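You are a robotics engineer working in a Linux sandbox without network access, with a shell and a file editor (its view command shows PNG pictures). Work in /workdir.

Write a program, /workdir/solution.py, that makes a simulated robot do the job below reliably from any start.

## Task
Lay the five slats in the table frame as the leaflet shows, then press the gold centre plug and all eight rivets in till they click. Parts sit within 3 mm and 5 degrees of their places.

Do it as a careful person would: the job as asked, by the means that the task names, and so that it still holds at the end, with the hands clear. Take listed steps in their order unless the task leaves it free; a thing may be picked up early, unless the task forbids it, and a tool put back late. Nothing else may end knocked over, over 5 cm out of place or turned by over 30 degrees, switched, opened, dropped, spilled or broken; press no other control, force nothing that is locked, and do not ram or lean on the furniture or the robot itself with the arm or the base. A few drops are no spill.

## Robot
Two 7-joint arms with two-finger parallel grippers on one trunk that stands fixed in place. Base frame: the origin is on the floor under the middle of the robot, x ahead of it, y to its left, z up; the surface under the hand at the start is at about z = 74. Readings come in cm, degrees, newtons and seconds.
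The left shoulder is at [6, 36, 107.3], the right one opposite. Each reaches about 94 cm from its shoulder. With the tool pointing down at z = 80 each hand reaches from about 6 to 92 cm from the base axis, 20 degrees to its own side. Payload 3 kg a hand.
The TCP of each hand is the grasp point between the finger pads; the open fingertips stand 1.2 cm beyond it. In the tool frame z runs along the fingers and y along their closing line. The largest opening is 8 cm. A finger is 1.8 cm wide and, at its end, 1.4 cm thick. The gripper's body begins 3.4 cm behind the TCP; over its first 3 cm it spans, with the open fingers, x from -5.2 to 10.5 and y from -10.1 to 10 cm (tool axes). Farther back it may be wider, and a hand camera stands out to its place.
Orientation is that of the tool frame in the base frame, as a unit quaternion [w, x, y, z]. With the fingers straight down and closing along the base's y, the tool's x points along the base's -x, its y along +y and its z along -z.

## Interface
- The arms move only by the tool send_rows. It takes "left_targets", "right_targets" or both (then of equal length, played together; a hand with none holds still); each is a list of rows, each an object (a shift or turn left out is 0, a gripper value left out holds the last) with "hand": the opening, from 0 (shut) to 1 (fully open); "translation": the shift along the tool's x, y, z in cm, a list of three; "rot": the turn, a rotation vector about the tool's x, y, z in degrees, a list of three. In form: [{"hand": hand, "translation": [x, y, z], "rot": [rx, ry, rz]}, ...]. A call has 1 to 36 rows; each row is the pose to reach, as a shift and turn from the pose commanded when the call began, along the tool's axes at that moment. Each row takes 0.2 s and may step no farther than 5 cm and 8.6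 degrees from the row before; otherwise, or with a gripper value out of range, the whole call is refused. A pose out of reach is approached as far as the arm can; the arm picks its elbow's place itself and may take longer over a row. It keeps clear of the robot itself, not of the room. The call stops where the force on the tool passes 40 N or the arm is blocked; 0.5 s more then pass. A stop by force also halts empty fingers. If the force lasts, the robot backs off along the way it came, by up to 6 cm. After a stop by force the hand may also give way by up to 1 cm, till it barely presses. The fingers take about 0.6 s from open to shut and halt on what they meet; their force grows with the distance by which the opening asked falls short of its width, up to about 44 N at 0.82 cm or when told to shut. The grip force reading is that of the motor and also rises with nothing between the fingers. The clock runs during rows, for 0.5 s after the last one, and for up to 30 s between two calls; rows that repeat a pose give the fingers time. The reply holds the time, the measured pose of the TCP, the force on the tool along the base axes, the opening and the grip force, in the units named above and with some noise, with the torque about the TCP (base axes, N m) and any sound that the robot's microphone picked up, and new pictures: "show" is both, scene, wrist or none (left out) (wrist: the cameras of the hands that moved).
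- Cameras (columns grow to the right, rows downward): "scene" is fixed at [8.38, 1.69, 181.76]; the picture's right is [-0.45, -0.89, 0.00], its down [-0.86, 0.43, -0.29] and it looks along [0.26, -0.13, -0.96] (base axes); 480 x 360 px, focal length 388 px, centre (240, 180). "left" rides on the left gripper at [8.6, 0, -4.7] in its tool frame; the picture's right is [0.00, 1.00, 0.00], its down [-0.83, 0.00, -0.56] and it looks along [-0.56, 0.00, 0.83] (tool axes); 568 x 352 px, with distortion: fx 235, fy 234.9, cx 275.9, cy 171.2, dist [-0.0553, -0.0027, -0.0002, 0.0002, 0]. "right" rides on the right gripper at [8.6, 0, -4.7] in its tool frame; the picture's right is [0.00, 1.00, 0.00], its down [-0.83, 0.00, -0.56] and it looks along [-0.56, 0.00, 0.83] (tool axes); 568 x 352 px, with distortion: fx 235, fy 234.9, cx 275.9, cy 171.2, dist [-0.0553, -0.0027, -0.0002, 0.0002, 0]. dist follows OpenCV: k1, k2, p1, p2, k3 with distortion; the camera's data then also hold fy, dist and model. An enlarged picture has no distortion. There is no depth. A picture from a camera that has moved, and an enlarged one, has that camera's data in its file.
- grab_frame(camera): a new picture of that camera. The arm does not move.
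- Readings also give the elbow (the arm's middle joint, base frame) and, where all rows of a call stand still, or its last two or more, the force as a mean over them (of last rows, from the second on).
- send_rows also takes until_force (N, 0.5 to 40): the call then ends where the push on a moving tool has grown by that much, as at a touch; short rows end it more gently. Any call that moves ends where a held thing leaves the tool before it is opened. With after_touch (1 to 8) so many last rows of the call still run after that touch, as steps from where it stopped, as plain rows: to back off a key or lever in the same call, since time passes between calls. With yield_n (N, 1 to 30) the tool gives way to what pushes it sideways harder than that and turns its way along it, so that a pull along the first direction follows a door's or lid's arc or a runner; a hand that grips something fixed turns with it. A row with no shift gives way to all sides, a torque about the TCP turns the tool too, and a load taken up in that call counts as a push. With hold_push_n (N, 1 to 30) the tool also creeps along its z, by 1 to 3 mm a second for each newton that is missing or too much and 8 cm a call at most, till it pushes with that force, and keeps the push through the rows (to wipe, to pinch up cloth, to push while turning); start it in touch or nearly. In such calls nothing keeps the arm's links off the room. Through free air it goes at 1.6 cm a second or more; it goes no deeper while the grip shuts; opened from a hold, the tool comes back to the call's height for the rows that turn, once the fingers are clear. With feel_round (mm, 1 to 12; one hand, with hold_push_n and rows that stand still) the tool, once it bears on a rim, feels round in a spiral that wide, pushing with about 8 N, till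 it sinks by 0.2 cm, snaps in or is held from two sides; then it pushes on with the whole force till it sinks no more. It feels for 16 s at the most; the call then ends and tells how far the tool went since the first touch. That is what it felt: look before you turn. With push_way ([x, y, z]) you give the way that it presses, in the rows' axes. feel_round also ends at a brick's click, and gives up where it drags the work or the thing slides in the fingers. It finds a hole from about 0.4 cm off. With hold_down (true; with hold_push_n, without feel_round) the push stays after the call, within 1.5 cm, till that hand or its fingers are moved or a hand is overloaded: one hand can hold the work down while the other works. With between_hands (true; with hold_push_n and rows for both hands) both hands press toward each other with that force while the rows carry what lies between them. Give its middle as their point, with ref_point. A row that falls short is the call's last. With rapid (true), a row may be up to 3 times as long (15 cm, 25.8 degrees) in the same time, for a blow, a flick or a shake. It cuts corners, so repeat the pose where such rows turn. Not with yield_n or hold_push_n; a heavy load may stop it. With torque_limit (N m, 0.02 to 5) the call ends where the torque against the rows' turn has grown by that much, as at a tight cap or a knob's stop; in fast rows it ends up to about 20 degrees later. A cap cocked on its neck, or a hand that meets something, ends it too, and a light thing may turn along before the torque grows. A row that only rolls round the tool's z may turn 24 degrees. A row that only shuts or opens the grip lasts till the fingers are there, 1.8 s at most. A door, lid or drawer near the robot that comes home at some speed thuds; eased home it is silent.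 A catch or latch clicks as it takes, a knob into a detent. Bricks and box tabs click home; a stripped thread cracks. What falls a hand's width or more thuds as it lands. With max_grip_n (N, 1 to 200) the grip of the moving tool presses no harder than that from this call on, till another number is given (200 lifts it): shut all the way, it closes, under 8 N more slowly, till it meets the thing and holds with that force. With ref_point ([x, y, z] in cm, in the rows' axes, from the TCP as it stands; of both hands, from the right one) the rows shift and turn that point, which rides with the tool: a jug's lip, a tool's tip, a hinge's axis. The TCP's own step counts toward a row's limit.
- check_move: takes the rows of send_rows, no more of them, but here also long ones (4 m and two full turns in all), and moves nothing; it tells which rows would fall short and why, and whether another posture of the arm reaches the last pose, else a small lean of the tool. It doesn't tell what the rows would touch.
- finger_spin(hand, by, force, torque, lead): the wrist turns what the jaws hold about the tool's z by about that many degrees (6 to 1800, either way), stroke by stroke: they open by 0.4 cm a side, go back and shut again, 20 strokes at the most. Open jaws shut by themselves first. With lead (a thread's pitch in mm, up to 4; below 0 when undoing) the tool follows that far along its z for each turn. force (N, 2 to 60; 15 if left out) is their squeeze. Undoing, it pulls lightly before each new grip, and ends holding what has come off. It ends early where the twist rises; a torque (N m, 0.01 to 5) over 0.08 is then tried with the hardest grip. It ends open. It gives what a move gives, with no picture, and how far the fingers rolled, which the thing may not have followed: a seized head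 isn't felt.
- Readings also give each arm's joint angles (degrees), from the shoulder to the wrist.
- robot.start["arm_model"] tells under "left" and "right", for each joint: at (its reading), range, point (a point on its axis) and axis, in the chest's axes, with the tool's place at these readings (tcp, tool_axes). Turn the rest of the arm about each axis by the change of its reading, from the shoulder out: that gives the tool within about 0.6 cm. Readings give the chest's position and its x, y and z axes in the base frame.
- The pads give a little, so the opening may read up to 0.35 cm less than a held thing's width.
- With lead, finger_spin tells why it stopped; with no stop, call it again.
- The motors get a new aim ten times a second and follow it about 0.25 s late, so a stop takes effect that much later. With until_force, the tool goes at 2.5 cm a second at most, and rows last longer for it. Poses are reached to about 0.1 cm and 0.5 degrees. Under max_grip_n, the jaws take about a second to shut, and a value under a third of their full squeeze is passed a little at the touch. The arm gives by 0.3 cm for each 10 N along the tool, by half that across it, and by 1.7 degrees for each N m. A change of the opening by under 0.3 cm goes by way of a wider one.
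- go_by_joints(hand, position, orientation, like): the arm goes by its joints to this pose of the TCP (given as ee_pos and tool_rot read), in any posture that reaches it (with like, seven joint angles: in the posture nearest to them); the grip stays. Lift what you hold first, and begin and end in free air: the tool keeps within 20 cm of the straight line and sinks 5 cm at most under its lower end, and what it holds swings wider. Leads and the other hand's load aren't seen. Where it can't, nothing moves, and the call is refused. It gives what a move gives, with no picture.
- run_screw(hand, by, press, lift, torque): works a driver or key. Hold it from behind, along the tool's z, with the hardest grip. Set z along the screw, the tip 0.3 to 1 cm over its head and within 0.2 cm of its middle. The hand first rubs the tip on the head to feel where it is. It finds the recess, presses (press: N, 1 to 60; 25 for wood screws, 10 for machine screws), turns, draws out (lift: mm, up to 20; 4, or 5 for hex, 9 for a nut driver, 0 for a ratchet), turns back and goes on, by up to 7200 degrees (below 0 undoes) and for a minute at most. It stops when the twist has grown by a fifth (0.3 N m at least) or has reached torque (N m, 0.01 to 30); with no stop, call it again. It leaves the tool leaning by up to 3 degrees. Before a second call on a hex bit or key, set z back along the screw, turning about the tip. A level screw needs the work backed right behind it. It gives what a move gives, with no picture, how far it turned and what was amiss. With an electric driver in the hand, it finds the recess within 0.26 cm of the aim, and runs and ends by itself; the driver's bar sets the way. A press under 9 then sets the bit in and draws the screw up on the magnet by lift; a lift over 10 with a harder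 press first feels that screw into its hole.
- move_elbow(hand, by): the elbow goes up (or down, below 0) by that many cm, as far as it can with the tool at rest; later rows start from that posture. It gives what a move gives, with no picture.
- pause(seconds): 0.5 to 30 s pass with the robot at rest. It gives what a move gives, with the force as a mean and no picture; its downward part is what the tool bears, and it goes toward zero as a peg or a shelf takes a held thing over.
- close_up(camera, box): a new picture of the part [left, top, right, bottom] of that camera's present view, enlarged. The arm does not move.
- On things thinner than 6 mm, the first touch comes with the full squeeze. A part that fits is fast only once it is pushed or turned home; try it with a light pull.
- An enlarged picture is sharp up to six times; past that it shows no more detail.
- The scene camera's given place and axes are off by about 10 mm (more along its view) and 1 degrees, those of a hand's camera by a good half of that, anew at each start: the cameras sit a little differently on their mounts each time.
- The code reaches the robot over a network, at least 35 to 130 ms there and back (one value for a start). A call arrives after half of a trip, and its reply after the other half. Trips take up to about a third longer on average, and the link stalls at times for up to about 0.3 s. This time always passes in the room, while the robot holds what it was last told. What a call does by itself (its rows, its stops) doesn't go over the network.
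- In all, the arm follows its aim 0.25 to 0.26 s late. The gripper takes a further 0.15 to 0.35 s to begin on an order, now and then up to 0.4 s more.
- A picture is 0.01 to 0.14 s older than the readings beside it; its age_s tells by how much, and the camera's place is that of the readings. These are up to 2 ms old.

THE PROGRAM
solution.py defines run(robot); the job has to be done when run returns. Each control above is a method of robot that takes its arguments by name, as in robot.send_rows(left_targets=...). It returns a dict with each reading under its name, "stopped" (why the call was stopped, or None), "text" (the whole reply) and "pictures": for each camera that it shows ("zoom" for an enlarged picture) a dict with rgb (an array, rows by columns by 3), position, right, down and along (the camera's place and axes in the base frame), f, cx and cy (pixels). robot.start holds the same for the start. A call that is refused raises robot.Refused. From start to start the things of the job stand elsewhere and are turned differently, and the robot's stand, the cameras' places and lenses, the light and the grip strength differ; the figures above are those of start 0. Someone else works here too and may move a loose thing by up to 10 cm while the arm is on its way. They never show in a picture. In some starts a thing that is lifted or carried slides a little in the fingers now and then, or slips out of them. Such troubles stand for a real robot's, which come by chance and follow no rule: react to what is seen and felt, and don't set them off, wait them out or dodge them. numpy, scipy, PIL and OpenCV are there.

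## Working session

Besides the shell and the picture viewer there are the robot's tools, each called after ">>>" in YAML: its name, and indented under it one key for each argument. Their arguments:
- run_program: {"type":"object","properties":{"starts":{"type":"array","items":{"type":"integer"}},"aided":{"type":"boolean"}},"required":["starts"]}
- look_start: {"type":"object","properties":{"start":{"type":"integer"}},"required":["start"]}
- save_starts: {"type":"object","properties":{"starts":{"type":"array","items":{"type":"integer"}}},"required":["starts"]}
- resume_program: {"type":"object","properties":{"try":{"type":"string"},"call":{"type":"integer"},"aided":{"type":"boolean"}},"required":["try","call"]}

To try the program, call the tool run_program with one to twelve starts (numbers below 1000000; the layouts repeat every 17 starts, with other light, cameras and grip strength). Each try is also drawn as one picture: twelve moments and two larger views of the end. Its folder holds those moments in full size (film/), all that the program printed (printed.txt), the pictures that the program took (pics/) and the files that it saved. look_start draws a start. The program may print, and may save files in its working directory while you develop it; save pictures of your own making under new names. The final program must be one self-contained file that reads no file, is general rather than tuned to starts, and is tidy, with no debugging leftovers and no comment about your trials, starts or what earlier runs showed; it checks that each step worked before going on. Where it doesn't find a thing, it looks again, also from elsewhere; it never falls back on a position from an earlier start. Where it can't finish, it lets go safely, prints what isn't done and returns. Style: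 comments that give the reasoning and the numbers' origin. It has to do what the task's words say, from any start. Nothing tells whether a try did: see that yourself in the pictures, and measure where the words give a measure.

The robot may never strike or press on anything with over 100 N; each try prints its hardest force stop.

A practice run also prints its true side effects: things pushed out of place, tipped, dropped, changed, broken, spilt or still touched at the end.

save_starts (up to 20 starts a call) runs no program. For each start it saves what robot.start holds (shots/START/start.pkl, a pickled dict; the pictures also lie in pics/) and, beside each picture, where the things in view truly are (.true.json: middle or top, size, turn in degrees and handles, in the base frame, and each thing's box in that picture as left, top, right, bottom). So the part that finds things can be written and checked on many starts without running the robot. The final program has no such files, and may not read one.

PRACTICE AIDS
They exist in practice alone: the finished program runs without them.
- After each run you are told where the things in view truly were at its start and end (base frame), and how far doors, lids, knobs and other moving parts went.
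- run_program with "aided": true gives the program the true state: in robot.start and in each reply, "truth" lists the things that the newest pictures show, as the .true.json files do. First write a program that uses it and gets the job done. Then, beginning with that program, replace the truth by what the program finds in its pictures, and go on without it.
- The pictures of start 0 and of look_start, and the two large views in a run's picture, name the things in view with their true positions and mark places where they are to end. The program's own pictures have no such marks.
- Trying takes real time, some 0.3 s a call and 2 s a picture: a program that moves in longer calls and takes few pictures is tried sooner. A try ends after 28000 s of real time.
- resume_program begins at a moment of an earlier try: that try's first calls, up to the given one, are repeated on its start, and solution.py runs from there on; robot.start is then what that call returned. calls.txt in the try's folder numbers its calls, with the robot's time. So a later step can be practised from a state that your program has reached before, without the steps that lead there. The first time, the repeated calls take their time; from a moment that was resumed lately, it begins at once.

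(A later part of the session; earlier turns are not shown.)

>>> run_program:
  starts: [102,103,104,105,106,107,108,109]
  aided: true

```text
start 102: the program ran to its end; ended at 1133 s after 791 calls; force stops 0; side effects: none; picture: runs/020_start102/film.png
truly, at the start (base frame, cm): long teak slat middle [46.0, 12.2, 75.8], turned -90.0 degrees; middling teak slat middle [46.0, 19.2, 75.8], turned 90.0 degrees; middling teak slat middle [46.0, -28.2, 75.8], turned -90.0 degrees; short teak slat middle [46.0, 26.2, 75.8], turned 90.0 degrees; short teak slat middle [53.4, -34.5, 75.8], turned 93.0 degrees; black push rivet middle [30.4, 28.5, 76.6], turned 110.0 degrees; black push rivet middle [46.7, 39.1, 75.5], turned 43.0 degrees; black push rivet middle [40.5, 36.1, 75.5], turned -97.0 degrees; black push rivet middle [53.1, 36.1, 75.5], turned -169.0 degrees; black push rivet middle [42.6, -49.6, 76.6], turned -180.0 degrees; black push rivet middle [62.4, -26.4, 76.6], turned -19.0 degrees; black push rivet middle [56.9, -42.5, 76.6], turned -175.0 degrees; black push rivet middle [41.4, -55.4, 75.5], turned 125.0 degrees; gold centre plug middle [29.3, -38.1, 76.6], turned 131.0 degrees; side table frame middle [46.0, -8.0, 77.1], turned -90.0 degrees; table leaflet middle [77.3, -1.9, 87.3], turned -84.0 degrees
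truly, at the end (base frame, cm): long teak slat middle [45.9, -8.0, 79.2], turned -90.0 degrees; middling teak slat middle [46.0, -2.5, 79.2], turned 90.0 degrees; middling teak slat middle [46.0, -13.5, 79.2], turned -90.0 degrees; short teak slat middle [46.1, 3.0, 79.2], turned 90.0 degrees; short teak slat middle [46.0, -19.0, 79.2], turned -90.0 degrees; black push rivet middle [51.2, 3.0, 79.3], turned -10.0 degrees; black push rivet middle [51.2, -2.5, 79.3], turned 51.0 degrees; black push rivet middle [40.8, -2.5, 79.3], turned -8.0 degrees; black push rivet middle [40.8, 3.0, 79.3], turned 109.0 degrees; black push rivet middle [51.2, -13.5, 79.3], turned -180.0 degrees; black push rivet middle [40.8, -19.0, 79.3], turned -17.0 degrees; black push rivet middle [40.8, -13.5, 79.3], turned -174.0 degrees; black push rivet middle [51.2, -19.0, 79.3], turned 124.0 degrees; gold centre plug middle [46.0, -8.0, 79.3], turned 131.0 degrees
done: all slats laid, all pins home
pictures 90 calls 701 snaps 9 other sounds []

start 103: the program ran to its end; ended at 1066 s after 698 calls; force stops 0; side effects: none; picture: runs/020_start103/film.png
truly, at the start (base frame, cm): long teak slat middle [61.0, 27.2, 75.8], turned -90.0 degrees; middling teak slat middle [61.0, 34.2, 75.8], turned 90.0 degrees; middling teak slat middle [61.0, -13.2, 75.8], turned -90.0 degrees; short teak slat middle [61.0, 41.2, 75.8], turned 90.0 degrees; short teak slat middle [61.0, -20.2, 75.8], turned -90.0 degrees; black push rivet middle [62.1, 56.1, 75.5], turned 149.0 degrees; black push rivet middle [50.4, 55.6, 75.5], turned -55.0 degrees; black push rivet middle [56.4, 56.1, 75.5], turned 2.0 degrees; black push rivet middle [61.3, 51.9, 75.5], turned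 -64.0 degrees; black push rivet middle [56.1, -38.7, 75.5], turned -80.0 degrees; black push rivet middle [62.5, -36.6, 75.5], turned 110.0 degrees; black push rivet middle [45.6, -22.4, 76.6], turned -76.0 degrees; black push rivet middle [52.8, -37.8, 75.5], turned 30.0 degrees; gold centre plug middle [62.3, -30.5, 76.7], turned 76.0 degrees; side table frame middle [61.0, 7.0, 77.1], turned -90.0 degrees; table job board middle [61.0, 7.0, 75.7], turned -90.0 degrees
truly, at the end (base frame, cm): long teak slat middle [60.9, 7.1, 79.2], turned -90.0 degrees; middling teak slat middle [61.0, 12.5, 79.2], turned 90.0 degrees; middling teak slat middle [61.0, 1.5, 79.2], turned -90.0 degrees; short teak slat middle [61.0, 18.0, 79.2], turned 90.0 degrees; short teak slat middle [61.1, -4.0, 79.2], turned -90.0 degrees; black push rivet middle [55.8, 12.5, 79.3], turned 90.0 degrees; black push rivet middle [55.8, 18.0, 79.3], turned -85.0 degrees; black push rivet middle [66.2, 18.0, 79.3], turned -57.0 degrees; black push rivet middle [55.8, 1.5, 79.3], turned -138.0 degrees; black push rivet middle [66.2, 12.5, 79.3], turned -80.0 degrees; black push rivet middle [55.8, -4.0, 79.3], turned 168.0 degrees; black push rivet middle [66.2, -4.0, 79.3], turned -76.0 degrees; black push rivet middle [66.2, 1.5, 79.3], turned 30.0 degrees; gold centre plug middle [61.0, 7.0, 79.3], turned -13.0 degrees
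done: all slats laid, all pins home
pictures 90 calls 608 snaps 9 other sounds []

start 104: the program ran to its end; ended at 1299 s after 847 calls; force stops 0; side effects: none; picture: runs/020_start104/film.png
truly, at the start (base frame, cm): long teak slat middle [61.0, 22.2, 75.8], turned -90.0 degrees; middling teak slat middle [61.0, 29.2, 75.8], turned 90.0 degrees; middling teak slat middle [61.0, -18.2, 75.8], turned -90.0 degrees; short teak slat middle [61.0, 36.2, 75.8], turned 90.0 degrees; short teak slat middle [61.0, -25.2, 75.8], turned -90.0 degrees; black push rivet middle [71.0, 48.3, 75.5], turned -157.0 degrees; black push rivet middle [61.2, 49.3, 75.5], turned 65.0 degrees; black push rivet middle [77.8, 31.4, 76.6], turned -85.0 degrees; black push rivet middle [53.7, 50.2, 75.5], turned 110.0 degrees; black push rivet middle [77.5, -36.2, 76.6], turned -46.0 degrees; black push rivet middle [47.3, -23.9, 76.6], turned -174.0 degrees; black push rivet middle [63.6, -41.8, 75.5], turned -87.0 degrees; black push rivet middle [54.2, -37.4, 76.6], turned 60.0 degrees; gold centre plug middle [46.0, -27.7, 76.6], turned -175.0 degrees; side table frame middle [61.0, 2.0, 77.1], turned -90.0 degrees; table job board middle [61.0, 2.0, 75.7], turned -90.0 degrees
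truly, at the end (base frame, cm): long teak slat middle [61.0, 2.1, 79.2], turned -90.0 degrees; middling teak slat middle [61.0, 7.5, 79.2], turned 90.0 degrees; middling teak slat middle [61.0, -3.5, 79.2], turned -90.0 degrees; short teak slat middle [60.9, 13.0, 79.2], turned 90.0 degrees; short teak slat middle [61.0, -9.0, 79.2], turned -90.0 degrees; black push rivet middle [55.8, 7.5, 79.3], turned -171.0 degrees; black push rivet middle [55.8, 13.0, 79.3], turned 66.0 degrees; black push rivet middle [66.2, 13.0, 79.3], turned -84.0 degrees; black push rivet middle [55.8, -3.5, 79.3], turned 110.0 degrees; black push rivet middle [66.2, -9.0, 79.3], turned -48.0 degrees; black push rivet middle [66.2, 7.5, 79.3], turned -164.0 degrees; black push rivet middle [66.2, -3.5, 79.3], turned -71.0 degrees; black push rivet middle [55.8, -9.0, 79.3], turned 0.0 degrees; gold centre plug middle [61.0, 2.0, 79.3], turned 64.0 degrees
trying again: the plug is not where it was
trying again: the plug is not where it was
done: all slats laid, all pins home
pictures 107 calls 740 snaps 10 other sounds [" ['pop'"]

start 105: the program ran to its end; ended at 1029 s after 713 calls; force stops 0; side effects: none; picture: runs/020_start105/film.png
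truly, at the start (base frame, cm): long teak slat middle [51.0, 17.2, 75.8], turned -90.0 degrees; middling teak slat middle [51.0, 24.2, 75.8], turned 90.0 degrees; middling teak slat middle [51.0, -23.2, 75.8], turned -90.0 degrees; short teak slat middle [51.0, 31.2, 75.8], turned 90.0 degrees; short teak slat middle [51.0, -30.2, 75.8], turned -90.0 degrees; black push rivet middle [46.2, 46.2, 75.5], turned -42.0 degrees; black push rivet middle [62.1, 39.1, 76.6], turned 85.0 degrees; black push rivet middle [37.3, 36.0, 76.6], turned -119.0 degrees; black push rivet middle [41.0, 35.4, 76.6], turned 85.0 degrees; black push rivet middle [57.2, -43.4, 76.6], turned 62.0 degrees; black push rivet middle [40.6, -46.9, 75.5], turned -178.0 degrees; black push rivet middle [62.8, -38.7, 76.6], turned 166.0 degrees; black push rivet middle [36.1, -35.8, 76.6], turned -152.0 degrees; gold centre plug middle [56.4, -47.7, 75.5], turned 8.0 degrees; table leaflet middle [79.7, -8.7, 87.3], turned -89.0 degrees; side table frame middle [51.0, -3.0, 77.1], turned -90.0 degrees
truly, at the end (base frame, cm): long teak slat middle [51.0, -3.0, 79.2], turned -90.0 degrees; middling teak slat middle [51.0, 2.6, 79.2], turned 90.0 degrees; middling teak slat middle [51.0, -8.5, 79.2], turned -90.0 degrees; short teak slat middle [51.0, 8.0, 79.2], turned 90.0 degrees; short teak slat middle [51.0, -14.0, 79.2], turned -90.0 degrees; black push rivet middle [56.2, 8.0, 79.3], turned -13.0 degrees; black push rivet middle [45.8, 2.5, 79.3], turned 84.0 degrees; black push rivet middle [45.8, 8.0, 79.3], turned -119.0 degrees; black push rivet middle [45.8, -8.5, 79.3], turned 78.0 degrees; black push rivet middle [45.8, -14.0, 79.3], turned 62.0 degrees; black push rivet middle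 [56.2, 2.5, 79.3], turned -178.0 degrees; black push rivet middle [56.2, -14.0, 79.3], turned 166.0 degrees; black push rivet middle [56.2, -8.5, 79.3], turned -153.0 degrees; gold centre plug middle [51.0, -3.0, 79.3], turned -22.0 degrees
done: all slats laid, all pins home
pictures 89 calls 624 snaps 9 other sounds []

start 106: the program ran to its end; ended at 1039 s after 724 calls; force stops 0; side effects: none; picture: runs/020_start106/film.png
truly, at the start (base frame, cm): long teak slat middle [46.0, 12.2, 75.8], turned -90.0 degrees; middling teak slat middle [46.0, 19.2, 75.8], turned 90.0 degrees; middling teak slat middle [44.3, -26.4, 75.8], turned -90.0 degrees; short teak slat middle [46.0, 26.2, 75.8], turned 90.0 degrees; short teak slat middle [46.0, -35.2, 75.8], turned -90.0 degrees; black push rivet middle [60.0, 31.5, 76.6], turned 34.0 degrees; black push rivet middle [56.1, -49.9, 76.6], turned -172.0 degrees; black push rivet middle [62.7, -33.2, 76.6], turned 19.0 degrees; black push rivet middle [32.9, -32.0, 76.6], turned -101.0 degrees; black push rivet middle [54.5, -46.9, 76.6], turned -79.0 degrees; gold centre plug middle [47.9, -55.1, 75.5], turned -159.0 degrees; side table frame middle [46.0, -8.0, 77.1], turned -90.0 degrees; table job board middle [46.0, -8.0, 75.7], turned -90.0 degrees; table leaflet middle [78.2, -4.6, 87.3], turned -97.0 degrees
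truly, at the end (base frame, cm): long teak slat middle [45.9, -8.0, 79.2], turned -90.0 degrees; middling teak slat middle [46.0, -2.5, 79.2], turned 90.0 degrees; middling teak slat middle [46.1, -13.5, 79.2], turned -90.0 degrees; short teak slat middle [46.0, 3.0, 79.2], turned 90.0 degrees; short teak slat middle [46.1, -19.0, 79.2], turned -90.0 degrees; black push rivet middle [40.8, -2.5, 79.3], turned -163.0 degrees; black push rivet middle [51.2, -2.5, 79.3], turned 36.0 degrees; black push rivet middle [51.2, 3.0, 79.3], turned 158.0 degrees; black push rivet middle [40.8, 3.0, 79.3], turned -122.0 degrees; black push rivet middle [40.8, -13.5, 79.3], turned -173.0 degrees; black push rivet middle [40.8, -19.0, 79.3], turned 13.0 degrees; black push rivet middle [51.2, -19.0, 79.3], turned -102.0 degrees; black push rivet middle [51.2, -13.5, 79.3], turned -19.0 degrees; gold centre plug middle [46.0, -8.0, 79.3], turned -158.0 degrees
done: all slats laid, all pins home
pictures 89 calls 635 snaps 9 other sounds []

start 107: the program ran to its end; ended at 1190 s after 788 calls; force stops 0; side effects: none; picture: runs/020_start107/film.png
truly, at the start (base frame, cm): long teak slat middle [66.0, 22.2, 75.8], turned -90.0 degrees; middling teak slat middle [66.0, 29.2, 75.8], turned 90.0 degrees; middling teak slat middle [66.0, -18.2, 75.8], turned -90.0 degrees; short teak slat middle [60.5, 50.1, 75.1], turned 73.0 degrees; short teak slat middle [66.0, -25.2, 75.8], turned -90.0 degrees; black push rivet middle [82.1, 29.2, 76.6], turned 157.0 degrees; black push rivet middle [50.1, 42.2, 76.6], turned -162.0 degrees; black push rivet middle [67.7, 36.2, 76.6], turned -105.0 degrees; black push rivet middle [81.0, 40.5, 76.6],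 turned -144.0 degrees; black push rivet middle [62.2, -46.9, 75.5], turned -118.0 degrees; black push rivet middle [68.0, -45.0, 75.5], turned -40.0 degrees; black push rivet middle [63.3, -39.7, 76.6], turned 176.0 degrees; black push rivet middle [77.5, -39.6, 76.6], turned -168.0 degrees; gold centre plug middle [57.2, -42.6, 75.5], turned 50.0 degrees; side table frame middle [66.0, 2.0, 77.1], turned -90.0 degrees; table job board middle [66.0, 2.0, 75.7], turned -90.0 degrees
truly, at the end (base frame, cm): long teak slat middle [65.9, 2.0, 79.2], turned -90.0 degrees; middling teak slat middle [66.0, 7.5, 79.2], turned 90.0 degrees; middling teak slat middle [66.1, -3.5, 79.2], turned -89.0 degrees; short teak slat middle [66.1, 13.0, 79.2], turned 90.0 degrees; short teak slat middle [66.1, -9.0, 79.2], turned -90.0 degrees; black push rivet middle [60.8, 13.0, 79.3], turned 156.0 degrees; black push rivet middle [60.8, -3.5, 79.3], turned -165.0 degrees; black push rivet middle [71.2, 13.0, 79.3], turned -106.0 degrees; black push rivet middle [60.8, 7.5, 79.3], turned -134.0 degrees; black push rivet middle [71.2, -9.0, 79.3], turned -118.0 degrees; black push rivet middle [71.2, 7.5, 79.3], turned -40.0 degrees; black push rivet middle [60.8, -9.0, 79.3], turned 158.0 degrees; black push rivet middle [71.2, -3.5, 79.3], turned -165.0 degrees; gold centre plug middle [66.0, 2.0, 79.3], turned 51.0 degrees
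trying again: stopped in row 5 (left hand): the held thing left the tool
done: all slats laid, all pins home
pictures 101 calls 687 snaps 10 other sounds [" ['pop'"]

start 108: the program ran to its end; ended at 1287 s after 839 calls; force stops 0; side effects: none; picture: runs/020_start108/film.png
truly, at the start (base frame, cm): long teak slat middle [56.0, 17.2, 75.8], turned -90.0 degrees; middling teak slat middle [56.0, 24.2, 75.8], turned 90.0 degrees; middling teak slat middle [56.0, -23.2, 75.8], turned -90.0 degrees; short teak slat middle [53.1, 31.9, 75.8], turned 90.0 degrees; short teak slat middle [56.0, -30.2, 75.8], turned -90.0 degrees; black push rivet middle [46.5, 46.6, 75.5], turned -133.0 degrees; black push rivet middle [44.4, 42.0, 75.5], turned 161.0 degrees; black push rivet middle [70.1, 39.2, 76.6], turned 114.0 degrees; black push rivet middle [69.9, 32.9, 76.6], turned 21.0 degrees; black push rivet middle [69.0, -40.2, 76.6], turned -124.0 degrees; black push rivet middle [52.5, -47.2, 75.5], turned -101.0 degrees; black push rivet middle [44.0, -41.4, 76.6], turned -152.0 degrees; black push rivet middle [39.5, -25.3, 76.6], turned 27.0 degrees; gold centre plug middle [82.7, -34.7, 75.1], turned 86.0 degrees; side table frame middle [56.0, -3.0, 77.1], turned -90.0 degrees; table job board middle [56.0, -3.0, 75.7], turned -90.0 degrees
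truly, at the end (base frame, cm): long teak slat middle [56.0, -3.0, 79.2], turned -90.0 degrees; middling teak slat middle [56.0, 2.5, 79.2], turned 90.0 degrees; middling teak slat middle [56.0, -8.5, 79.2], turned -90.0 degrees; short teak slat middle [56.0, 8.0, 79.2], turned 90.0 degrees; short teak slat middle [56.1, -14.0, 79.2], turned -89.0 degrees; black push rivet middle [50.8, 2.5, 79.3], turned -82.0 degrees; black push rivet middle [50.8, -8.5, 79.3], turned 161.0 degrees; black push rivet middle [61.2, 8.0, 79.3], turned 114.0 degrees; black push rivet middle [50.8, 8.0, 79.3], turned 21.0 degrees; black push rivet middle [50.8, -14.0, 79.3], turned -125.0 degrees; black push rivet middle [61.2, 2.5, 79.3], turned -101.0 degrees; black push rivet middle [61.2, -14.0, 79.3], turned -165.0 degrees; black push rivet middle [61.2, -8.5, 79.3], turned 37.0 degrees; gold centre plug middle [56.0, -3.0, 79.3], turned -113.0 degrees
trying again: the short slat had to be moved for a better grip
trying again: the plug had to be moved for a better grip
done: all slats laid, all pins home
pictures 101 calls 738 snaps 10 other sounds [" ['pop'"]

start 109: the program ran to its end; ended at 1091 s after 742 calls; force stops 0; side effects: none; picture: runs/020_start109/film.png
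truly, at the start (base frame, cm): long teak slat middle [56.0, 22.2, 75.8], turned -90.0 degrees; middling teak slat middle [56.0, 29.2, 75.8], turned 90.0 degrees; middling teak slat middle [56.0, -18.2, 75.8], turned -90.0 degrees; short teak slat middle [56.0, 36.2, 75.8], turned 90.0 degrees; short teak slat middle [56.0, -25.2, 75.8], turned -90.0 degrees; black push rivet middle [61.8, 51.2, 75.5], turned -114.0 degrees; black push rivet middle [67.6, 49.6, 75.5], turned -51.0 degrees; black push rivet middle [41.0, 36.5, 76.6], turned 55.0 degrees; black push rivet middle [70.2, 36.6, 76.6], turned 61.0 degrees; black push rivet middle [59.6, -42.0, 75.5], turned 40.0 degrees; black push rivet middle [53.6, -30.0, 76.6], turned 94.0 degrees; black push rivet middle [68.9, -29.0, 76.6], turned 72.0 degrees; black push rivet middle [39.7, -34.3, 76.6], turned -12.0 degrees; gold centre plug middle [46.9, -38.8, 76.6], turned -165.0 degrees; side table frame middle [56.0, 2.0, 77.1], turned -90.0 degrees; table job board middle [56.0, 2.0, 75.7], turned -90.0 degrees
truly, at the end (base frame, cm): long teak slat middle [56.0, 2.0, 79.2], turned -90.0 degrees; middling teak slat middle [56.0, 7.6, 79.2], turned 90.0 degrees; middling teak slat middle [56.0, -3.5, 79.2], turned -90.0 degrees; short teak slat middle [56.0, 13.0, 79.2], turned 90.0 degrees; short teak slat middle [56.0, -9.0, 79.2], turned -90.0 degrees; black push rivet middle [50.8, -3.5, 79.3], turned 171.0 degrees; black push rivet middle [50.8, 7.5, 79.3], turned -47.0 degrees; black push rivet middle [50.8, 13.0, 79.3], turned 53.0 degrees; black push rivet middle [61.2, 13.0, 79.3], turned 61.0 degrees; black push rivet middle [61.2, -3.5, 79.3], turned 40.0 degrees; black push rivet middle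 [61.2, 7.5, 79.3], turned 5.0 degrees; black push rivet middle [61.2, -9.0, 79.3], turned 72.0 degrees; black push rivet middle [50.8, -9.0, 79.3], turned -12.0 degrees; gold centre plug middle [56.0, 2.0, 79.3], turned -165.0 degrees
trying again: the short slat is not where it was
trying again: the short slat is not where it was
done: all slats laid, all pins home
pictures 99 calls 643 snaps 9 other sounds []
```

```bash
cd /workdir; ls; wc -l src/*.py; cat mk.sh; cat lg.sh; ls runs | tail -12
```

```text
__pycache__
dev_collect.py
dv.py
e1.py
e2.py
e3.py
e4.py
e5.py
e6.py
e7.py
ed.py
fi.py
geo1.py
geo2.py
geo3.py
lg.sh
lib0.py
mk.sh
mont.py
my
off.py
pics
runs
shots
solution.py
src
src_013
src_015
src_016
src_017
start0
t1.py
t10.py
t11.py
t12.py
t13.py
t14.py
t15.py
t16.py
t17.py
t18.py
t19.py
t2.py
t20.py
t21.py
t22.py
t23.py
t24.py
t25.py
t26.py
t27.py
t28.py
t29.py
t3.py
t30.py
t31.py
t32.py
t33.py
t34.py
t35.py
t36.py
t37.py
t38.py
t39.py
t4.py
t40.py
t5.py
t6.py
t7.py
t8.py
t9.py
vw.py
x1.py
x2.py
   322 src/a_core.py
   293 src/b_vision.py
   147 src/c_things.py
   241 src/d_find.py
   223 src/e_plan.py
   295 src/f_scout.py
   543 src/g_job.py
    75 src/z_dev.py
  2139 total
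#!/bin/bash
cd /workdir; cat src/[a-g]_*.py > solution.py; [ "$1" = final ] || cat src/z_dev.py $@ >> solution.py; python3 -m py_compile solution.py
#!/bin/bash
# lg.sh RUN : short log; lg.sh RUN a b : full lines a..b
f=/workdir/runs/$1/log.txt
if [ -z "$2" ]; then grep -n 'trying\|gave\|not done\|STOP.*\(left the\|blocked\)\|Error\|> fit_next' $f | cut -c1-120 | sed 's/ F \[.*STOP/ STOP/'
else sed -n "$2,$3p" $f | sed -e 's/ el \[.*q \[[^]]*\]//' -e 's/; the commanded.*//' -e 's/stopped in row \([0-9]*\) ([a-z]* hand)/r\1/' -e 's/  */ /g' | grep -v '^ *# pic\|> track_frame\|> measure_held\|> choose_grip\|^ <[a-z ]* P\[' | cut -c1-${W:-150}; fi
019_start13
019_start14
019_start16
019_start5
020_start102
020_start103
020_start104
020_start105
020_start106
020_start107
020_start108
020_start109
```

```bash
cd /workdir; for s in 104 107 108; do echo == $s; grep -n -i "pop" runs/020_start$s/log.txt | cut -c1-260; done
```

```text
== 104
1229:  . t1057  HEARD ['pop'] l 11 [55.98  7.57 82.  ] y0 l1 F [-1.5  1.2 -0.9] gap 1.28 el [ 24.  24. 132.] q [ 35  28  -5 122   5  30  26] uf4 STOP stopped in row 4 (left hand): the force on the tool changed by as much as was asked; the commanded pose now li
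== 107
1260:  . t1067  HEARD ['pop'] l 5 [61.02 -3.55 81.99] y0 l1 F [-3.8 -0.4 -0.7] gap 1.27 el [ 27.  19. 126.] q [39 41 -4 97  5 42 32]  
== 108
1036:  . t873  HEARD ['pop'] r 5 [ 51.15 -13.99  82.2 ] y0 l0 F [-2.7 -0.9  0.4] gap 1.18 el [ 22. -28. 135.] q [ 26  19   0 137   0  24  25]  
```

```bash
cd /workdir; cat src/g_job.py
```

```text
# ---------------------------------------------------------------- taking and leaving

class Handler(Scout):
    """Takes parts up in a grip that they can be fitted in, and puts them down again."""

    def best_release(self, arm, held, solids, goals):
        """Of the goals (cost, pose, ...), the best that the hand has room for, and its cost."""
        back = held.pose.inverse()
        points = hand_points(held.kind.width, held.kind.width + 0.8)
        return cheapest(
            goals, lambda goal: goal[0] + awkwardness(arm, goal[1] * back),
            lambda goal: 0 if approach_room(arm, goal[1] * back, points, solids) > 0.12 else math.inf)

    def delivery(self, arm, held, solids):
        """Where to fit a held part: (cost, its pose when let go, the place), and the whole cost."""
        kind, places = held.kind, self.bench.free_places(held.kind)
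        poses = [self.bench.frame * place.pose for place in places]
        if kind in SLATS:
            far = [np.linalg.norm(pose.p - arm.shoulder) / 5 for pose in poses]
            spins, heights = kind.spins, (2.0,)
        else:  # the holes that the other arm would find hardest come first
            other = self.robot.arms[arm is self.robot.left]
            far = [-np.linalg.norm(pose.p - other.shoulder) / 5 for pose in poses]
            spins, heights = range(0, 360, 15), (0.25, 0.45, 0.65, 0.85, 1.1)
        return self.best_release(arm, held, solids, [
            (cost - min(far) + 2 * height, pose.nudged([0, 0, height, 0, 0, spin]), place)
            for place, pose, cost in zip(places, poses, far) for spin in spins for height in heights])

    def resting_pose(self, arm):
        """A free spot beside the frame for the held part, mostly lying as it did when it was taken."""
        kind, board, things = arm.held.kind, self.bench.board, self.bench.things()
        # Tipped past 37 degrees, a rivet that stood on its head falls on its side; the plug past 53.
        tips = (65, -65, 0) if arm.taken.inverted else (0,)
        goals = []
        for tip, x, y, yaw in itertools.product(tips, (0, 8, -8), (26, 29, 23, 32, 20), range(0, 360, 15)):
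            lie = np.eye(3) if kind in SLATS else arm.taken.pose.R @ turn(tip * arm.held.pose.R[1])
            height = BOARD_Z - (kind.corners @ lie[2]).min()
            pose = Pose(board.to_base([x, y * arm.sign, height]), turn(yaw * UP) @ lie)
            room = clearance(pose.to_base(kind.skin), things, 6)
            if room > 0.5:
                # The hand will lean over a lying pin's head; along x neither frame nor holder is in its way.
                leaning = Pose(pose.p, tool_axes(heading(pose.R[:, 2]), 40))
                crosswise = 0 if kind in SLATS else abs(pose.R[1, 2]) + (not arm.reaches(leaning))
                goals.append((abs(x) / 8 - room + 4 * crosswise - abs(tip) / 5, pose))
        # Fingers that reach below the part have to let it go a little above the bench.
        goal, _ = self.best_release(arm, arm.held, self.bench.solids(), [
            (cost + 3 * gap, pose.raised(0.2 + gap)) for cost, pose in goals for gap in (0, 0.3, 0.6)])
        return goal[1].raised(-0.2) if goal else arm.taken.pose

    def choose_grip(self, part, grips, to_fit):
        """The best arm and grip for a part, or None; to_fit counts the delivery in that grip too."""
        solids, known = self.bench.solids(without=part), {}

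        def first_cost(option):
            arm, grip = option
            return grip.cost + awkwardness(arm, grip.tool(part.pose)) + 3 * arms.index(arm)

        def further_cost(option):
            arm, grip = option
            points = hand_points(part.kind.width - 0.2, grip.opening)
            cost = crowding(approach_room(arm, grip.tool(part.pose), points, solids))
            # A pin is round, so its spin in the fingers makes no difference later on.
            key = (arm, *grip.held.p, *grip.held.R[:, 2 if part.kind in PINS else 0].round(2))
            if to_fit and cost < math.inf and key not in known:
                known[key] = self.delivery(arm, Part(part.kind, grip.held), solids)[1]
            return cost + known.get(key, 0)

        arms = self.arms_for(part.pose.p)
        return cheapest(itertools.product(arms, grips), first_cost, further_cost)[0]

    def locate(self, kind):
        """The part of this kind to be taken next, measured from close by, and the views of it."""
        bench = self.bench
        if not bench.available(kind):
            self.search(kind)

        def turn_in_line(part):
            # A slat on the frame is in the way of the others. A fallen pin needs a
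            # leaning hand, so it comes while there is a choice of holes.
            blocks = kind in SLATS and np.linalg.norm(part.pose.p - bench.frame.p) < FRAME_RADIUS + 3
            return (not blocks, part.failures // 2, part.upright,
                    self.arms_for(part.pose.p)[0] is not self.active)

        part = min(bench.available(kind), key=turn_in_line)
        part.failures += 1
        part.misses += 1
        views = self.look_closely(self.arms_for(part.pose.p)[0], kind, part.pose)
        found = self.measure(views, part)
        if found is None:
            self.unsure_at = part.pose.p
            raise Trouble(f"the {kind.name} is not where it was")
        part.doubted &= np.linalg.norm(found.pose.p - part.pose.p) < 0.2  # it was a false alarm
        part.pose, part.misses = found.pose, 0
        return part, views

    def take(self, part):
        """Takes a part up; one that lies badly is only moved to where it can be taken next time."""
        kind = part.kind
        grips = list(slat_grips(part) if kind in SLATS else pin_grips(part))
        choice = self.choose_grip(part, grips, to_fit=True)
        if choice:
            return self.pick(part, *choice)
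        if kind in SLATS:
            _, seat, off = self.bench.nearest_seat(part)
            if off.max() < 2.5 and self.push(part, nudges(part, seat), 3):
                raise Trouble(f"the {kind.name} had to be nudged into its seat")
        else:
            grips = [*stem_grips(part), *rough_grips(part)]
        choice = self.choose_grip(part, grips, to_fit=False)
        if choice:
            self.pick(part, *choice)
            self.set_down(choice[0])
        elif self.push(part, self.ways_to_room(part), 5):
            self.unsure_at = part.pose.p
        else:
            raise Trouble(f"there is no room for the fingers round the {kind.name}")
        raise Trouble(f"the {kind.name} had to be moved for a better grip")

    def last_look(self, arm, part):
        """Someone may have moved the part while the hand was on its way."""
        kind, skin = part.kind, part.pose.to_base(part.kind.skin)
        view = arm.picture(box(skin.min(0) - 1, skin.max(0) + 1) if kind in PINS else
                           np.concatenate([around(point, 1.0) for point in skin]))
        leeway = [0.3, 0.3, 0, 0, 0, 1]
        if kind in SLATS:
            pose, quality = fit_slat([view], kind, part.pose, 0.5, leeway)
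        else:
            fit = Fit([view.behind(self.bench.screens())], part.pose, kind.shapes, leeway, 0.5)
            pose, quality = fit.pose, fit.share()
        # From so close a wall can hide most of a pin, so the second try trusts the earlier views.
        if (quality < 0.55 or np.linalg.norm(pose.p - part.pose.p) > 0.3) and not part.doubted:
            part.doubted = True
            raise Trouble(f"the {kind.name} is not where it was")

    def pick(self, part, arm, grip):
        kind, tool = part.kind, grip.tool(part.pose)
        self.travel(arm, tool.raised(4), grip.opening)
        self.last_look(arm, part)
        part.doubted = False
        arm.settle_at(tool.raised(1.6))
        stopped = arm.move(tool, step=0.2, until_force=4)
        if stopped and arm.pose.p[2] > tool.p[2] + 0.25:
            raise Trouble(f"the fingers met something beside the {kind.name}")
        arm.fingers(0, rows=5)
        if arm.empty or (kind in SLATS and not arm.holds(kind)):
            arm.fingers(grip.opening)
            raise Trouble(f"the fingers did not close on the {kind.name}")
        self.bench.loose.remove(part)
        arm.held, arm.taken = Part(kind, arm.pose.inverse() * part.pose), part
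        # Slowly at first, and along an upright pin's axis, since it may stand in a hole.
        way = part.pose.R[:, 2] if kind in PINS and part.upright else UP
        must(arm.move(arm.aim.shifted(2.6 * way), step=0.65, rest=0))

    def let_go(self, arm, room):
        """Opens the fingers by so much and lifts them clear."""
        arm.fingers(arm.gap + 0.1 + room, rows=4)
        arm.held = None
        arm.move(arm.aim.raised(2.5), step=0.6, rest=0)

    def set_down(self, arm):
        """Puts the held part down on the bench."""
        tool = self.resting_pose(arm) * arm.held.pose.inverse()
        self.travel(arm, tool.raised(2))
        arm.move(tool, step=0.15, until_force=3)
        arm.taken.pose = arm.pose * arm.held.pose
        self.let_go(arm, 0.8)
        self.bench.loose.append(arm.taken)

    def touching(self, points, tilts=(0,), pushed=None):
        """The best arm, and its poses that have the shut fingertips on these points; or None.

        A pushed part is in the way only at the first point.
        """
        solids, options = [self.bench.solids(), self.bench.solids(without=pushed)], []
        for arm, yaw, tilt in itertools.product(self.arms_for(points[0]), range(0, 360, 15), tilts):
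            axes = tool_axes(yaw, tilt)
            lift = fingertip_drop(axes) * UP - FINGER_TIP * axes[:, 2] * [1, 1, 0]
            options.append((arm, [Pose(point + lift, axes) for point in points]))

        def hindrance(option):
            cost = 0
            for number, pose in enumerate(option[1]):
                if cost < math.inf:
                    cost += crowding(approach_room(option[0], pose, hand_points(0, 0), solids[number > 0]))
            return cost

        return cheapest(options, lambda o: awkwardness(o[0], o[1][0]) + 5 * (o[0] is not self.active),
                        hindrance)[0]

    def ways_to_room(self, part):
        """The pushes on a part that the fingers can't get round, by the room that they gain."""
        things, skin = self.bench.things(without=part), part.kind.skin
        middle = skin[np.abs(skin[:, 0]) < 2]  # where it is to be gripped

        def worth(push):
            _, _, distance, moved = push
            off_board = (np.abs(self.bench.board.to_local(moved.p))[:2] - [14, 40]).max()
            return (clearance(moved.to_base(middle), things, 4) - distance / 10 - max(0, off_board) / 2
                    + 2 * min(0, clearance(moved.to_base(skin), things)))

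        return sorted(pushes(part), key=worth, reverse=True)

    def push(self, part, choices, force):
        """Makes the first push that the shut fingers have room for; a slat slides at under 1 N."""
        for point, inward, distance, moved in choices:
            # The shut fingertips are 0.9 to 1.4 cm from their middle to their sides.
            found = self.touching([point + along * inward for along in np.linspace(-1.7, distance - 1, 3)],
                                  (0, 20, -20), part)
            if found:
                arm, (start, _, _) = found
                fingertips = start.to_base(hand_points(0, 0))
                ahead = (fingertips[fingertips[:, 2] < point[2] + 0.6] - point) @ inward
                self.travel(arm, start.raised(4), 0)
                arm.settle_at(start.raised(2.5))
                must(arm.move(start, step=0.3, until_force=4))
                part.pose = moved
                arm.move(start.shifted((distance - ahead.max()) * inward), step=0.2, until_force=force)
                arm.move(arm.aim.shifted(-0.5 * inward))
                return True
        return False

    def measure_held(self, arm, view):
        """The part may have slid or swung in the fingers; only the pads' faces fix it."""
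        held, kind = arm.held, arm.held.kind
        # A stand-in with the tool's axes lets the leeway be given along those.
        local = Pose(R=held.pose.R)
        shapes = [Shape(s.mix, local.to_base(s.corners), s.solid, s.spacing) for s in kind.shapes]
        leeway, swung = ([0.2, 0.1, 0.3, 3, 4, 0], 12) if kind in PINS else ([0.7, 0.1, 0.3, 1, 3, 1], 3)

        def doubt(start):  # slides are common, swings are rare
            return np.linalg.norm(np.multiply(start, [0.04, 0.04, swung / 100]))

        # Short searches from many starts: a long one could catch an edge behind the part.
        best, most = None, -math.inf
        for x, z, pitch in sorted(itertools.product(range(-2, 3), range(3), range(-2, 3)), key=doubt):
            if most > 0.95 - doubt((x, z, pitch)):
                break
            start = (view.tool * Pose(held.pose.p)).nudged([0.35 * x, 0, 0.3 * z, 0, swung * pitch, 0])
            fit = Fit([view], start, shapes, leeway, 0.2)
            if fit.evenness() - doubt((x, z, pitch)) > most:
                best, most = fit, fit.evenness() - doubt((x, z, pitch))
        if best.evenness() < 0.5:
            raise Trouble(f"the {kind.name} can't be made out in the fingers")
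        held.pose = view.tool.inverse() * best.pose * local


# ---------------------------------------------------------------- the job

STEM = PinKind.underside - PinKind.tip  # a pin this far over its place has its tip on the slat
MOST_TROUBLES = 12  # with one step


def must_hold(arm):
    if not arm.holds(arm.held.kind):
        raise Trouble(f"the {arm.held.kind.name} is no longer square in the fingers")


class Builder(Handler):
    """Fits the parts one by one."""

    def hover(self, arm, height, area):
        """Brings the held part to this height over a free place and pictures both.

        Returns the place, the part's pose when let go, in the frame's axes, and
        the view with the held part hidden.
        """
        for _ in range(3):
            must_hold(arm)
            goal, _ = self.delivery(arm, arm.held, self.bench.solids())
            if goal is None:
                raise Trouble(f"the {arm.held.kind.name} can't be fitted in this grip")
            _, release, place = goal
            target = self.bench.frame.to_base(place.pose.p)
            tool = Pose(target + height * UP, release.R) * arm.held.pose.inverse()
            if place.slat:
                hole = target + PinKind.underside * UP
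                # A leaning hand can have its camera so low that the hole would show as a slit.
                tool = tool.raised(max(0.0, hole[2] + 7.5 - (tool * arm.mount).p[2]))
                tool = self.clear_of_hole(arm, tool, hole)
            self.travel(arm, tool)
            must_hold(arm)
            before = arm.held.pose
            view = arm.picture(np.r_[around(tool.to_base(before.p), area), around(target, area)])
            self.measure_held(arm, view)
            if np.linalg.norm(turn_vector(before.R.T @ arm.held.pose.R)) < 5:
                return (place, self.bench.frame.inverse() * release,
                        view.without(map(view.tool.to_base, arm.held.pieces)))
        raise Trouble(f"the {arm.held.kind.name} keeps swinging in the fingers")

    @staticmethod
    def clear_of_hole(arm, tool, hole):
        """The tool's pose, shifted forward or back till the camera sees the hole past pin and fingers."""
        rim = hole + circle(arm.held.kind.hole_radius, 0)
        cover = [Solid(piece, 0.4) for piece in arm.held.pieces + finger_solids(arm.gap)]
        field = 0.9 * arm.picture_size / 2 / arm.lens["f"]
        for distance in sorted(np.arange(-8, 8.1, 0.5), key=abs):
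            pose = tool.shifted(distance * unit(tool.R[:, 0] * [1, 1, 0]))
            seen = (pose * arm.mount).to_local(rim)
            if ((np.abs(seen[:, :2]) < field * seen[:, 2:]).all()
                    and not screened(arm.mount.p, pose.to_local(rim), cover).any()):
                return pose
        return tool

    # ---- slats

    def lay_slat(self, arm):
        bench, kind = self.bench, arm.held.kind
        place, release, view = self.hover(arm, 2.6, [15, 20, 4])
        self.track_frame([view])
        if self.frame_lost:
            raise Trouble("the table frame is not where it was")
        seat = Pose(place.pose.p, release.R)
        tool = bench.frame * seat * arm.held.pose.inverse()
        # A finger is all but as thick as the gap between two slats, so its tip stays
        # above the neighbour, and the slat settles between the spacers when let go.
        tips = tool.p[2] - fingertip_drop(tool.R)
        floor = bench.frame.p[2] + (kind.thickness if bench.fitted else 0.6)
        tool = tool.raised(max(0.0, floor + 0.25 - tips))
        arm.settle_at(tool.raised(0.8))
        arm.move(tool, step=0.15, until_force=4)
        must_hold(arm)
        self.let_go(arm, 0.5)
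        # It counts as loose till it is seen to lie in its seat.
        slat = arm.taken
        slat.pose = bench.frame * seat
        bench.loose.append(slat)
        views = self.look_closely(arm, kind, slat.pose)
        found = self.measure(views, slat)
        if found is None:
            self.unsure_at = slat.pose.p
            raise Trouble(f"the {kind.name} is not where it was laid")
        slat.pose = found.pose
        if not self.accept_slat(slat, views):
            raise Trouble(f"the {kind.name} does not lie in its seat")

    def accept_slat(self, slat, views):
        """Counts a loose slat as fitted if the views show it lying in a free seat."""
        bench = self.bench
        if bench.nearest_seat(slat)[2].max() > 2.5:
            return False
        self.track_frame(views)
        place, _, off = bench.nearest_seat(slat)
        # Spacers and ring leave it no more play than this; caught on one, it is 0.5 cm higher.
        if (off > [0.35, 0.25, 0.3]).any():
            return False
        lies = bench.frame.inverse() * slat.pose
        level = Pose(np.r_[lies.p[:2], place.pose.p[2]], turn(heading(lies.R[:, 0]) * UP))
        bench.loose.remove(slat)
        bench.fitted[place] = Part(slat.kind, level)
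        return True

    # ---- pins

    def find_hole(self, view, place):
        """The middle of the slat's hole over a pin's place, in the frame's axes.

        Pressing shifts the loose frame a little; the hole shows by how much.
        """
        bench, slat = self.bench, self.bench.fitted[place.slat]
        holes = slat.pose.to_base([[x, 0, 0] for x, _ in slat.kind.holes])
        number = np.linalg.norm(holes - place.pose.p, axis=1).argmin()
        pose = bench.frame * slat.pose
        views, hole = [view.without(pieces_of(bench.fitted_parts(PINS)))], slat.kind.shapes[1 + number]
        rough = Fit(views, pose, [slat.kind.shapes[0], hole], [0.4, 0.3, 0, 0, 0, 0], 0.4)
        fit = Fit(views, rough.pose, [hole], [0.2, 0.2, 0, 0, 0, 0], 0.25)
        self.frame_lost = fit.share() < 0.5
        if self.frame_lost:
            raise Trouble(f"the hole in the {slat.kind.name} is not where it was")
        bench.frame = bench.frame.shifted(fit.pose.p - pose.p)
        return holes[number]

    def set_pin(self, arm):
        bench, kind = self.bench, arm.held.kind
        place, release, view = self.hover(arm, STEM + 2.6, [1.5, 2.5, 1.5])
        hole, rail_hole, seated = self.find_hole(view, place), place.pose.p, place.pose.p[2]
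        heard = len(self.robot.sounds)

        def tool_at(point, height):
            return bench.frame * Pose([*point[:2], seated + height], release.R) * arm.held.pose.inverse()

        # One picture tells least along the line of sight, so a miss is sought that way.
        toward_camera = bench.frame.R.T @ unit(arm.pose.R[:, 0] * [1, 1, 0])
        for offset in (0, 0.2, -0.2, 0.4, -0.4):
            point = hole + offset * toward_camera
            arm.settle_at(tool_at(point, STEM + 0.4), within=0.08)
            arm.move(tool_at(point, STEM - 0.9), step=0.12, until_force=4)
            must_hold(arm)
            if arm.pose.p[2] < tool_at(point, STEM - 0.5).p[2]:
                break
        else:
            raise Trouble(f"the {kind.name} does not go into the slat")
        # If the two holes differ, the stem now draws the slat's over the rail's.
        rail_hole = rail_hole + (point - hole) / 2
        for offset in (0, 0.2, -0.2, 0.35, -0.35):
            point = rail_hole + offset * EX
            arm.move(tool_at(point, 1.1), step=0.15, rest=0)
            if not arm.move(tool_at(point, release.p[2] - seated), step=0.1, until_force=4):
                break
            if arm.pose.p[2] < tool_at(point, 0.58).p[2]:  # 0.7 would be on top of the rail
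                break
        else:
            raise Trouble(f"the {kind.name} does not go into the rail")
        must_hold(arm)
        self.let_go(arm, 0.8)
        slat = bench.fitted[place.slat]
        slat.pose.p[0] = np.clip(slat.pose.p[0], -0.1, 0.1)  # the stem's play in the holes
        bench.fitted[place] = Part(kind, place.pose)
        self.press(place, heard)

    def accept_pin(self, pin):
        """Presses a loose pin home if it stands in a free hole, unless that has been tried."""
        bench = self.bench
        for place in bench.free_places(pin.kind):
            off = np.abs(bench.frame.to_local(pin.pose.p) - place.pose.p)
            if pin.upright and pin.failures == 1 and (off < [0.4, 0.4, 1.0]).all():
                bench.loose.remove(pin)
                bench.fitted[place] = Part(pin.kind, place.pose)
                self.press(place, len(self.robot.sounds))
                return True
        return False

    def press(self, place, heard):
        """Presses a pin's head with the shut fingertips till it clicks, which takes under 6 N.

        With no click since so many sounds were heard, the pin counts as loose
        again unless it is seen to be down.
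        """
        top = self.bench.frame.to_base(place.pose.p + PinKind.top * UP)
        found = self.touching([top + 1.1 * UP])
        if found is None:
            raise Trouble(f"there is no room to press the {place.kind.name}")
        arm, (tool,) = found
        self.travel(arm, tool.raised(1.4), 0)
        arm.settle_at(tool)
        for force in (6, 12, 20):
            arm.move(tool.raised(-1.3 - force / 25), step=0.08, until_force=force)  # 10 N bend the arm 0.3 cm
            arm.move(tool.raised(-0.5), step=0.3, rest=0)
            if "snap" in self.robot.sounds[heard:]:
                return
        if not self.is_down(self.look_closely(arm, place.kind, Pose(top)), place):
            pin = self.bench.fitted.pop(place)
            pin.pose, pin.failures, self.unsure_at = self.bench.frame * place.pose, 1, top
            self.bench.loose.append(pin)
            raise Trouble(f"the {place.kind.name} did not click home")

    def is_down(self, views, place):
        """Whether a pin's head lies on its slat."""
        pose = self.bench.frame * place.pose
        views = [view.behind(self.bench.screens()) for view in views]
        fit = Fit(views, pose, place.kind.shapes[:1], [0.3, 0.3, 0.5, 0, 0, 0], 0.5)
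        return fit.share() > 0.5 and (np.abs(fit.pose.p - pose.p) < [0.3, 0.3, 0.25]).all()

    def unclicked(self):
        """How many set pins are not fast; they look alike, but snap as they take and pop as they let go."""
        sounds = self.robot.sounds
        return len(self.bench.fitted_parts(PINS)) - sounds.count("snap") + sounds.count("pop")

    def inspect(self):
        """Looks the finished top over, and presses pins again till all are down and fast."""
        bench = self.bench
        views = self.look(self.active, bench.frame.to_base(box([-9, -14, 1], [9, 14, 3])), [
            (bench.frame.p, sight(direction, 35), 27) for direction in (45, -45)])
        self.track_frame(views)
        if self.frame_lost:
            raise Trouble("the slats are not where they were")
        for place in list(bench.fitted):
            if place.slat and (self.unclicked() > 0 or not self.is_down(views, place)):
                self.press(place, len(self.robot.sounds))

    # ---- the whole

    def recover(self):
        """After a trouble: lifts the hand clear and makes sure of what is in doubt."""
        arm = self.active
        arm.move(no_lower_than(arm.aim, self.bench.board.p[2] + CARRY_Z), step=0.8)
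        if arm.held and arm.empty:
            arm.held, self.unsure_at = None, arm.pose.p
        elif arm.held:
            arm.held.failures += 1
            if arm.held.kind in SLATS or arm.held.failures > 1 or not arm.holds(arm.held.kind):
                self.set_down(arm)
        if self.frame_lost:
            self.find_frame_again(arm)
        if self.unsure_at is not None:
            self.scan_round(self.unsure_at)
            self.unsure_at = None

    def persist(self, step, *arguments):
        """Runs a step, again and again if it meets trouble."""
        for self.troubles in range(MOST_TROUBLES):
            try:
                if self.troubles and self.bench:
                    self.recover()
                return step(*arguments)
            except Trouble as trouble:
                if isinstance(trouble, Lost) or self.troubles == MOST_TROUBLES - 1:
                    raise
                print("trying again:", trouble)

    def fit_next(self, kind):
        if not self.active.held:
            part, views = self.locate(kind)
            if self.accept_slat(part, views) if kind in SLATS else self.accept_pin(part):
                return
            self.take(part)
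        (self.lay_slat if kind in SLATS else self.set_pin)(self.active)

    def build(self):
        self.persist(self.find_bench)
        for arm in self.robot.arms:
            self.persist(self.calibrate_camera, arm)
            self.persist(self.scan_side, arm)
        for _ in range(3):
            for kind in KINDS:
                while self.bench.free_places(kind):
                    self.persist(self.fit_next, kind)
            self.persist(self.inspect)
            if not self.undone():
                return

    def withdraw(self):
        """Puts down what is still held and takes the hand away from the work."""
        if self.active and self.active.held:
            self.set_down(self.active)
        self.park()

    def undone(self):
        fitted = self.bench.fitted if self.bench else {}
        missing = [place.kind.name for place in PLACES if place not in fitted]
        return missing + ["the click of a pin"] * (self.unclicked() if fitted else 0)


def run(robot):
    builder = Builder(robot)
    for step in (builder.build, lambda: builder.persist(builder.withdraw)):
        try:
            step()
        except Trouble as trouble:
            print("gave up:", trouble)
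    undone = builder.undone()
    print("not done: " + ", ".join(undone) if undone else "done: all slats laid, all pins home")
```

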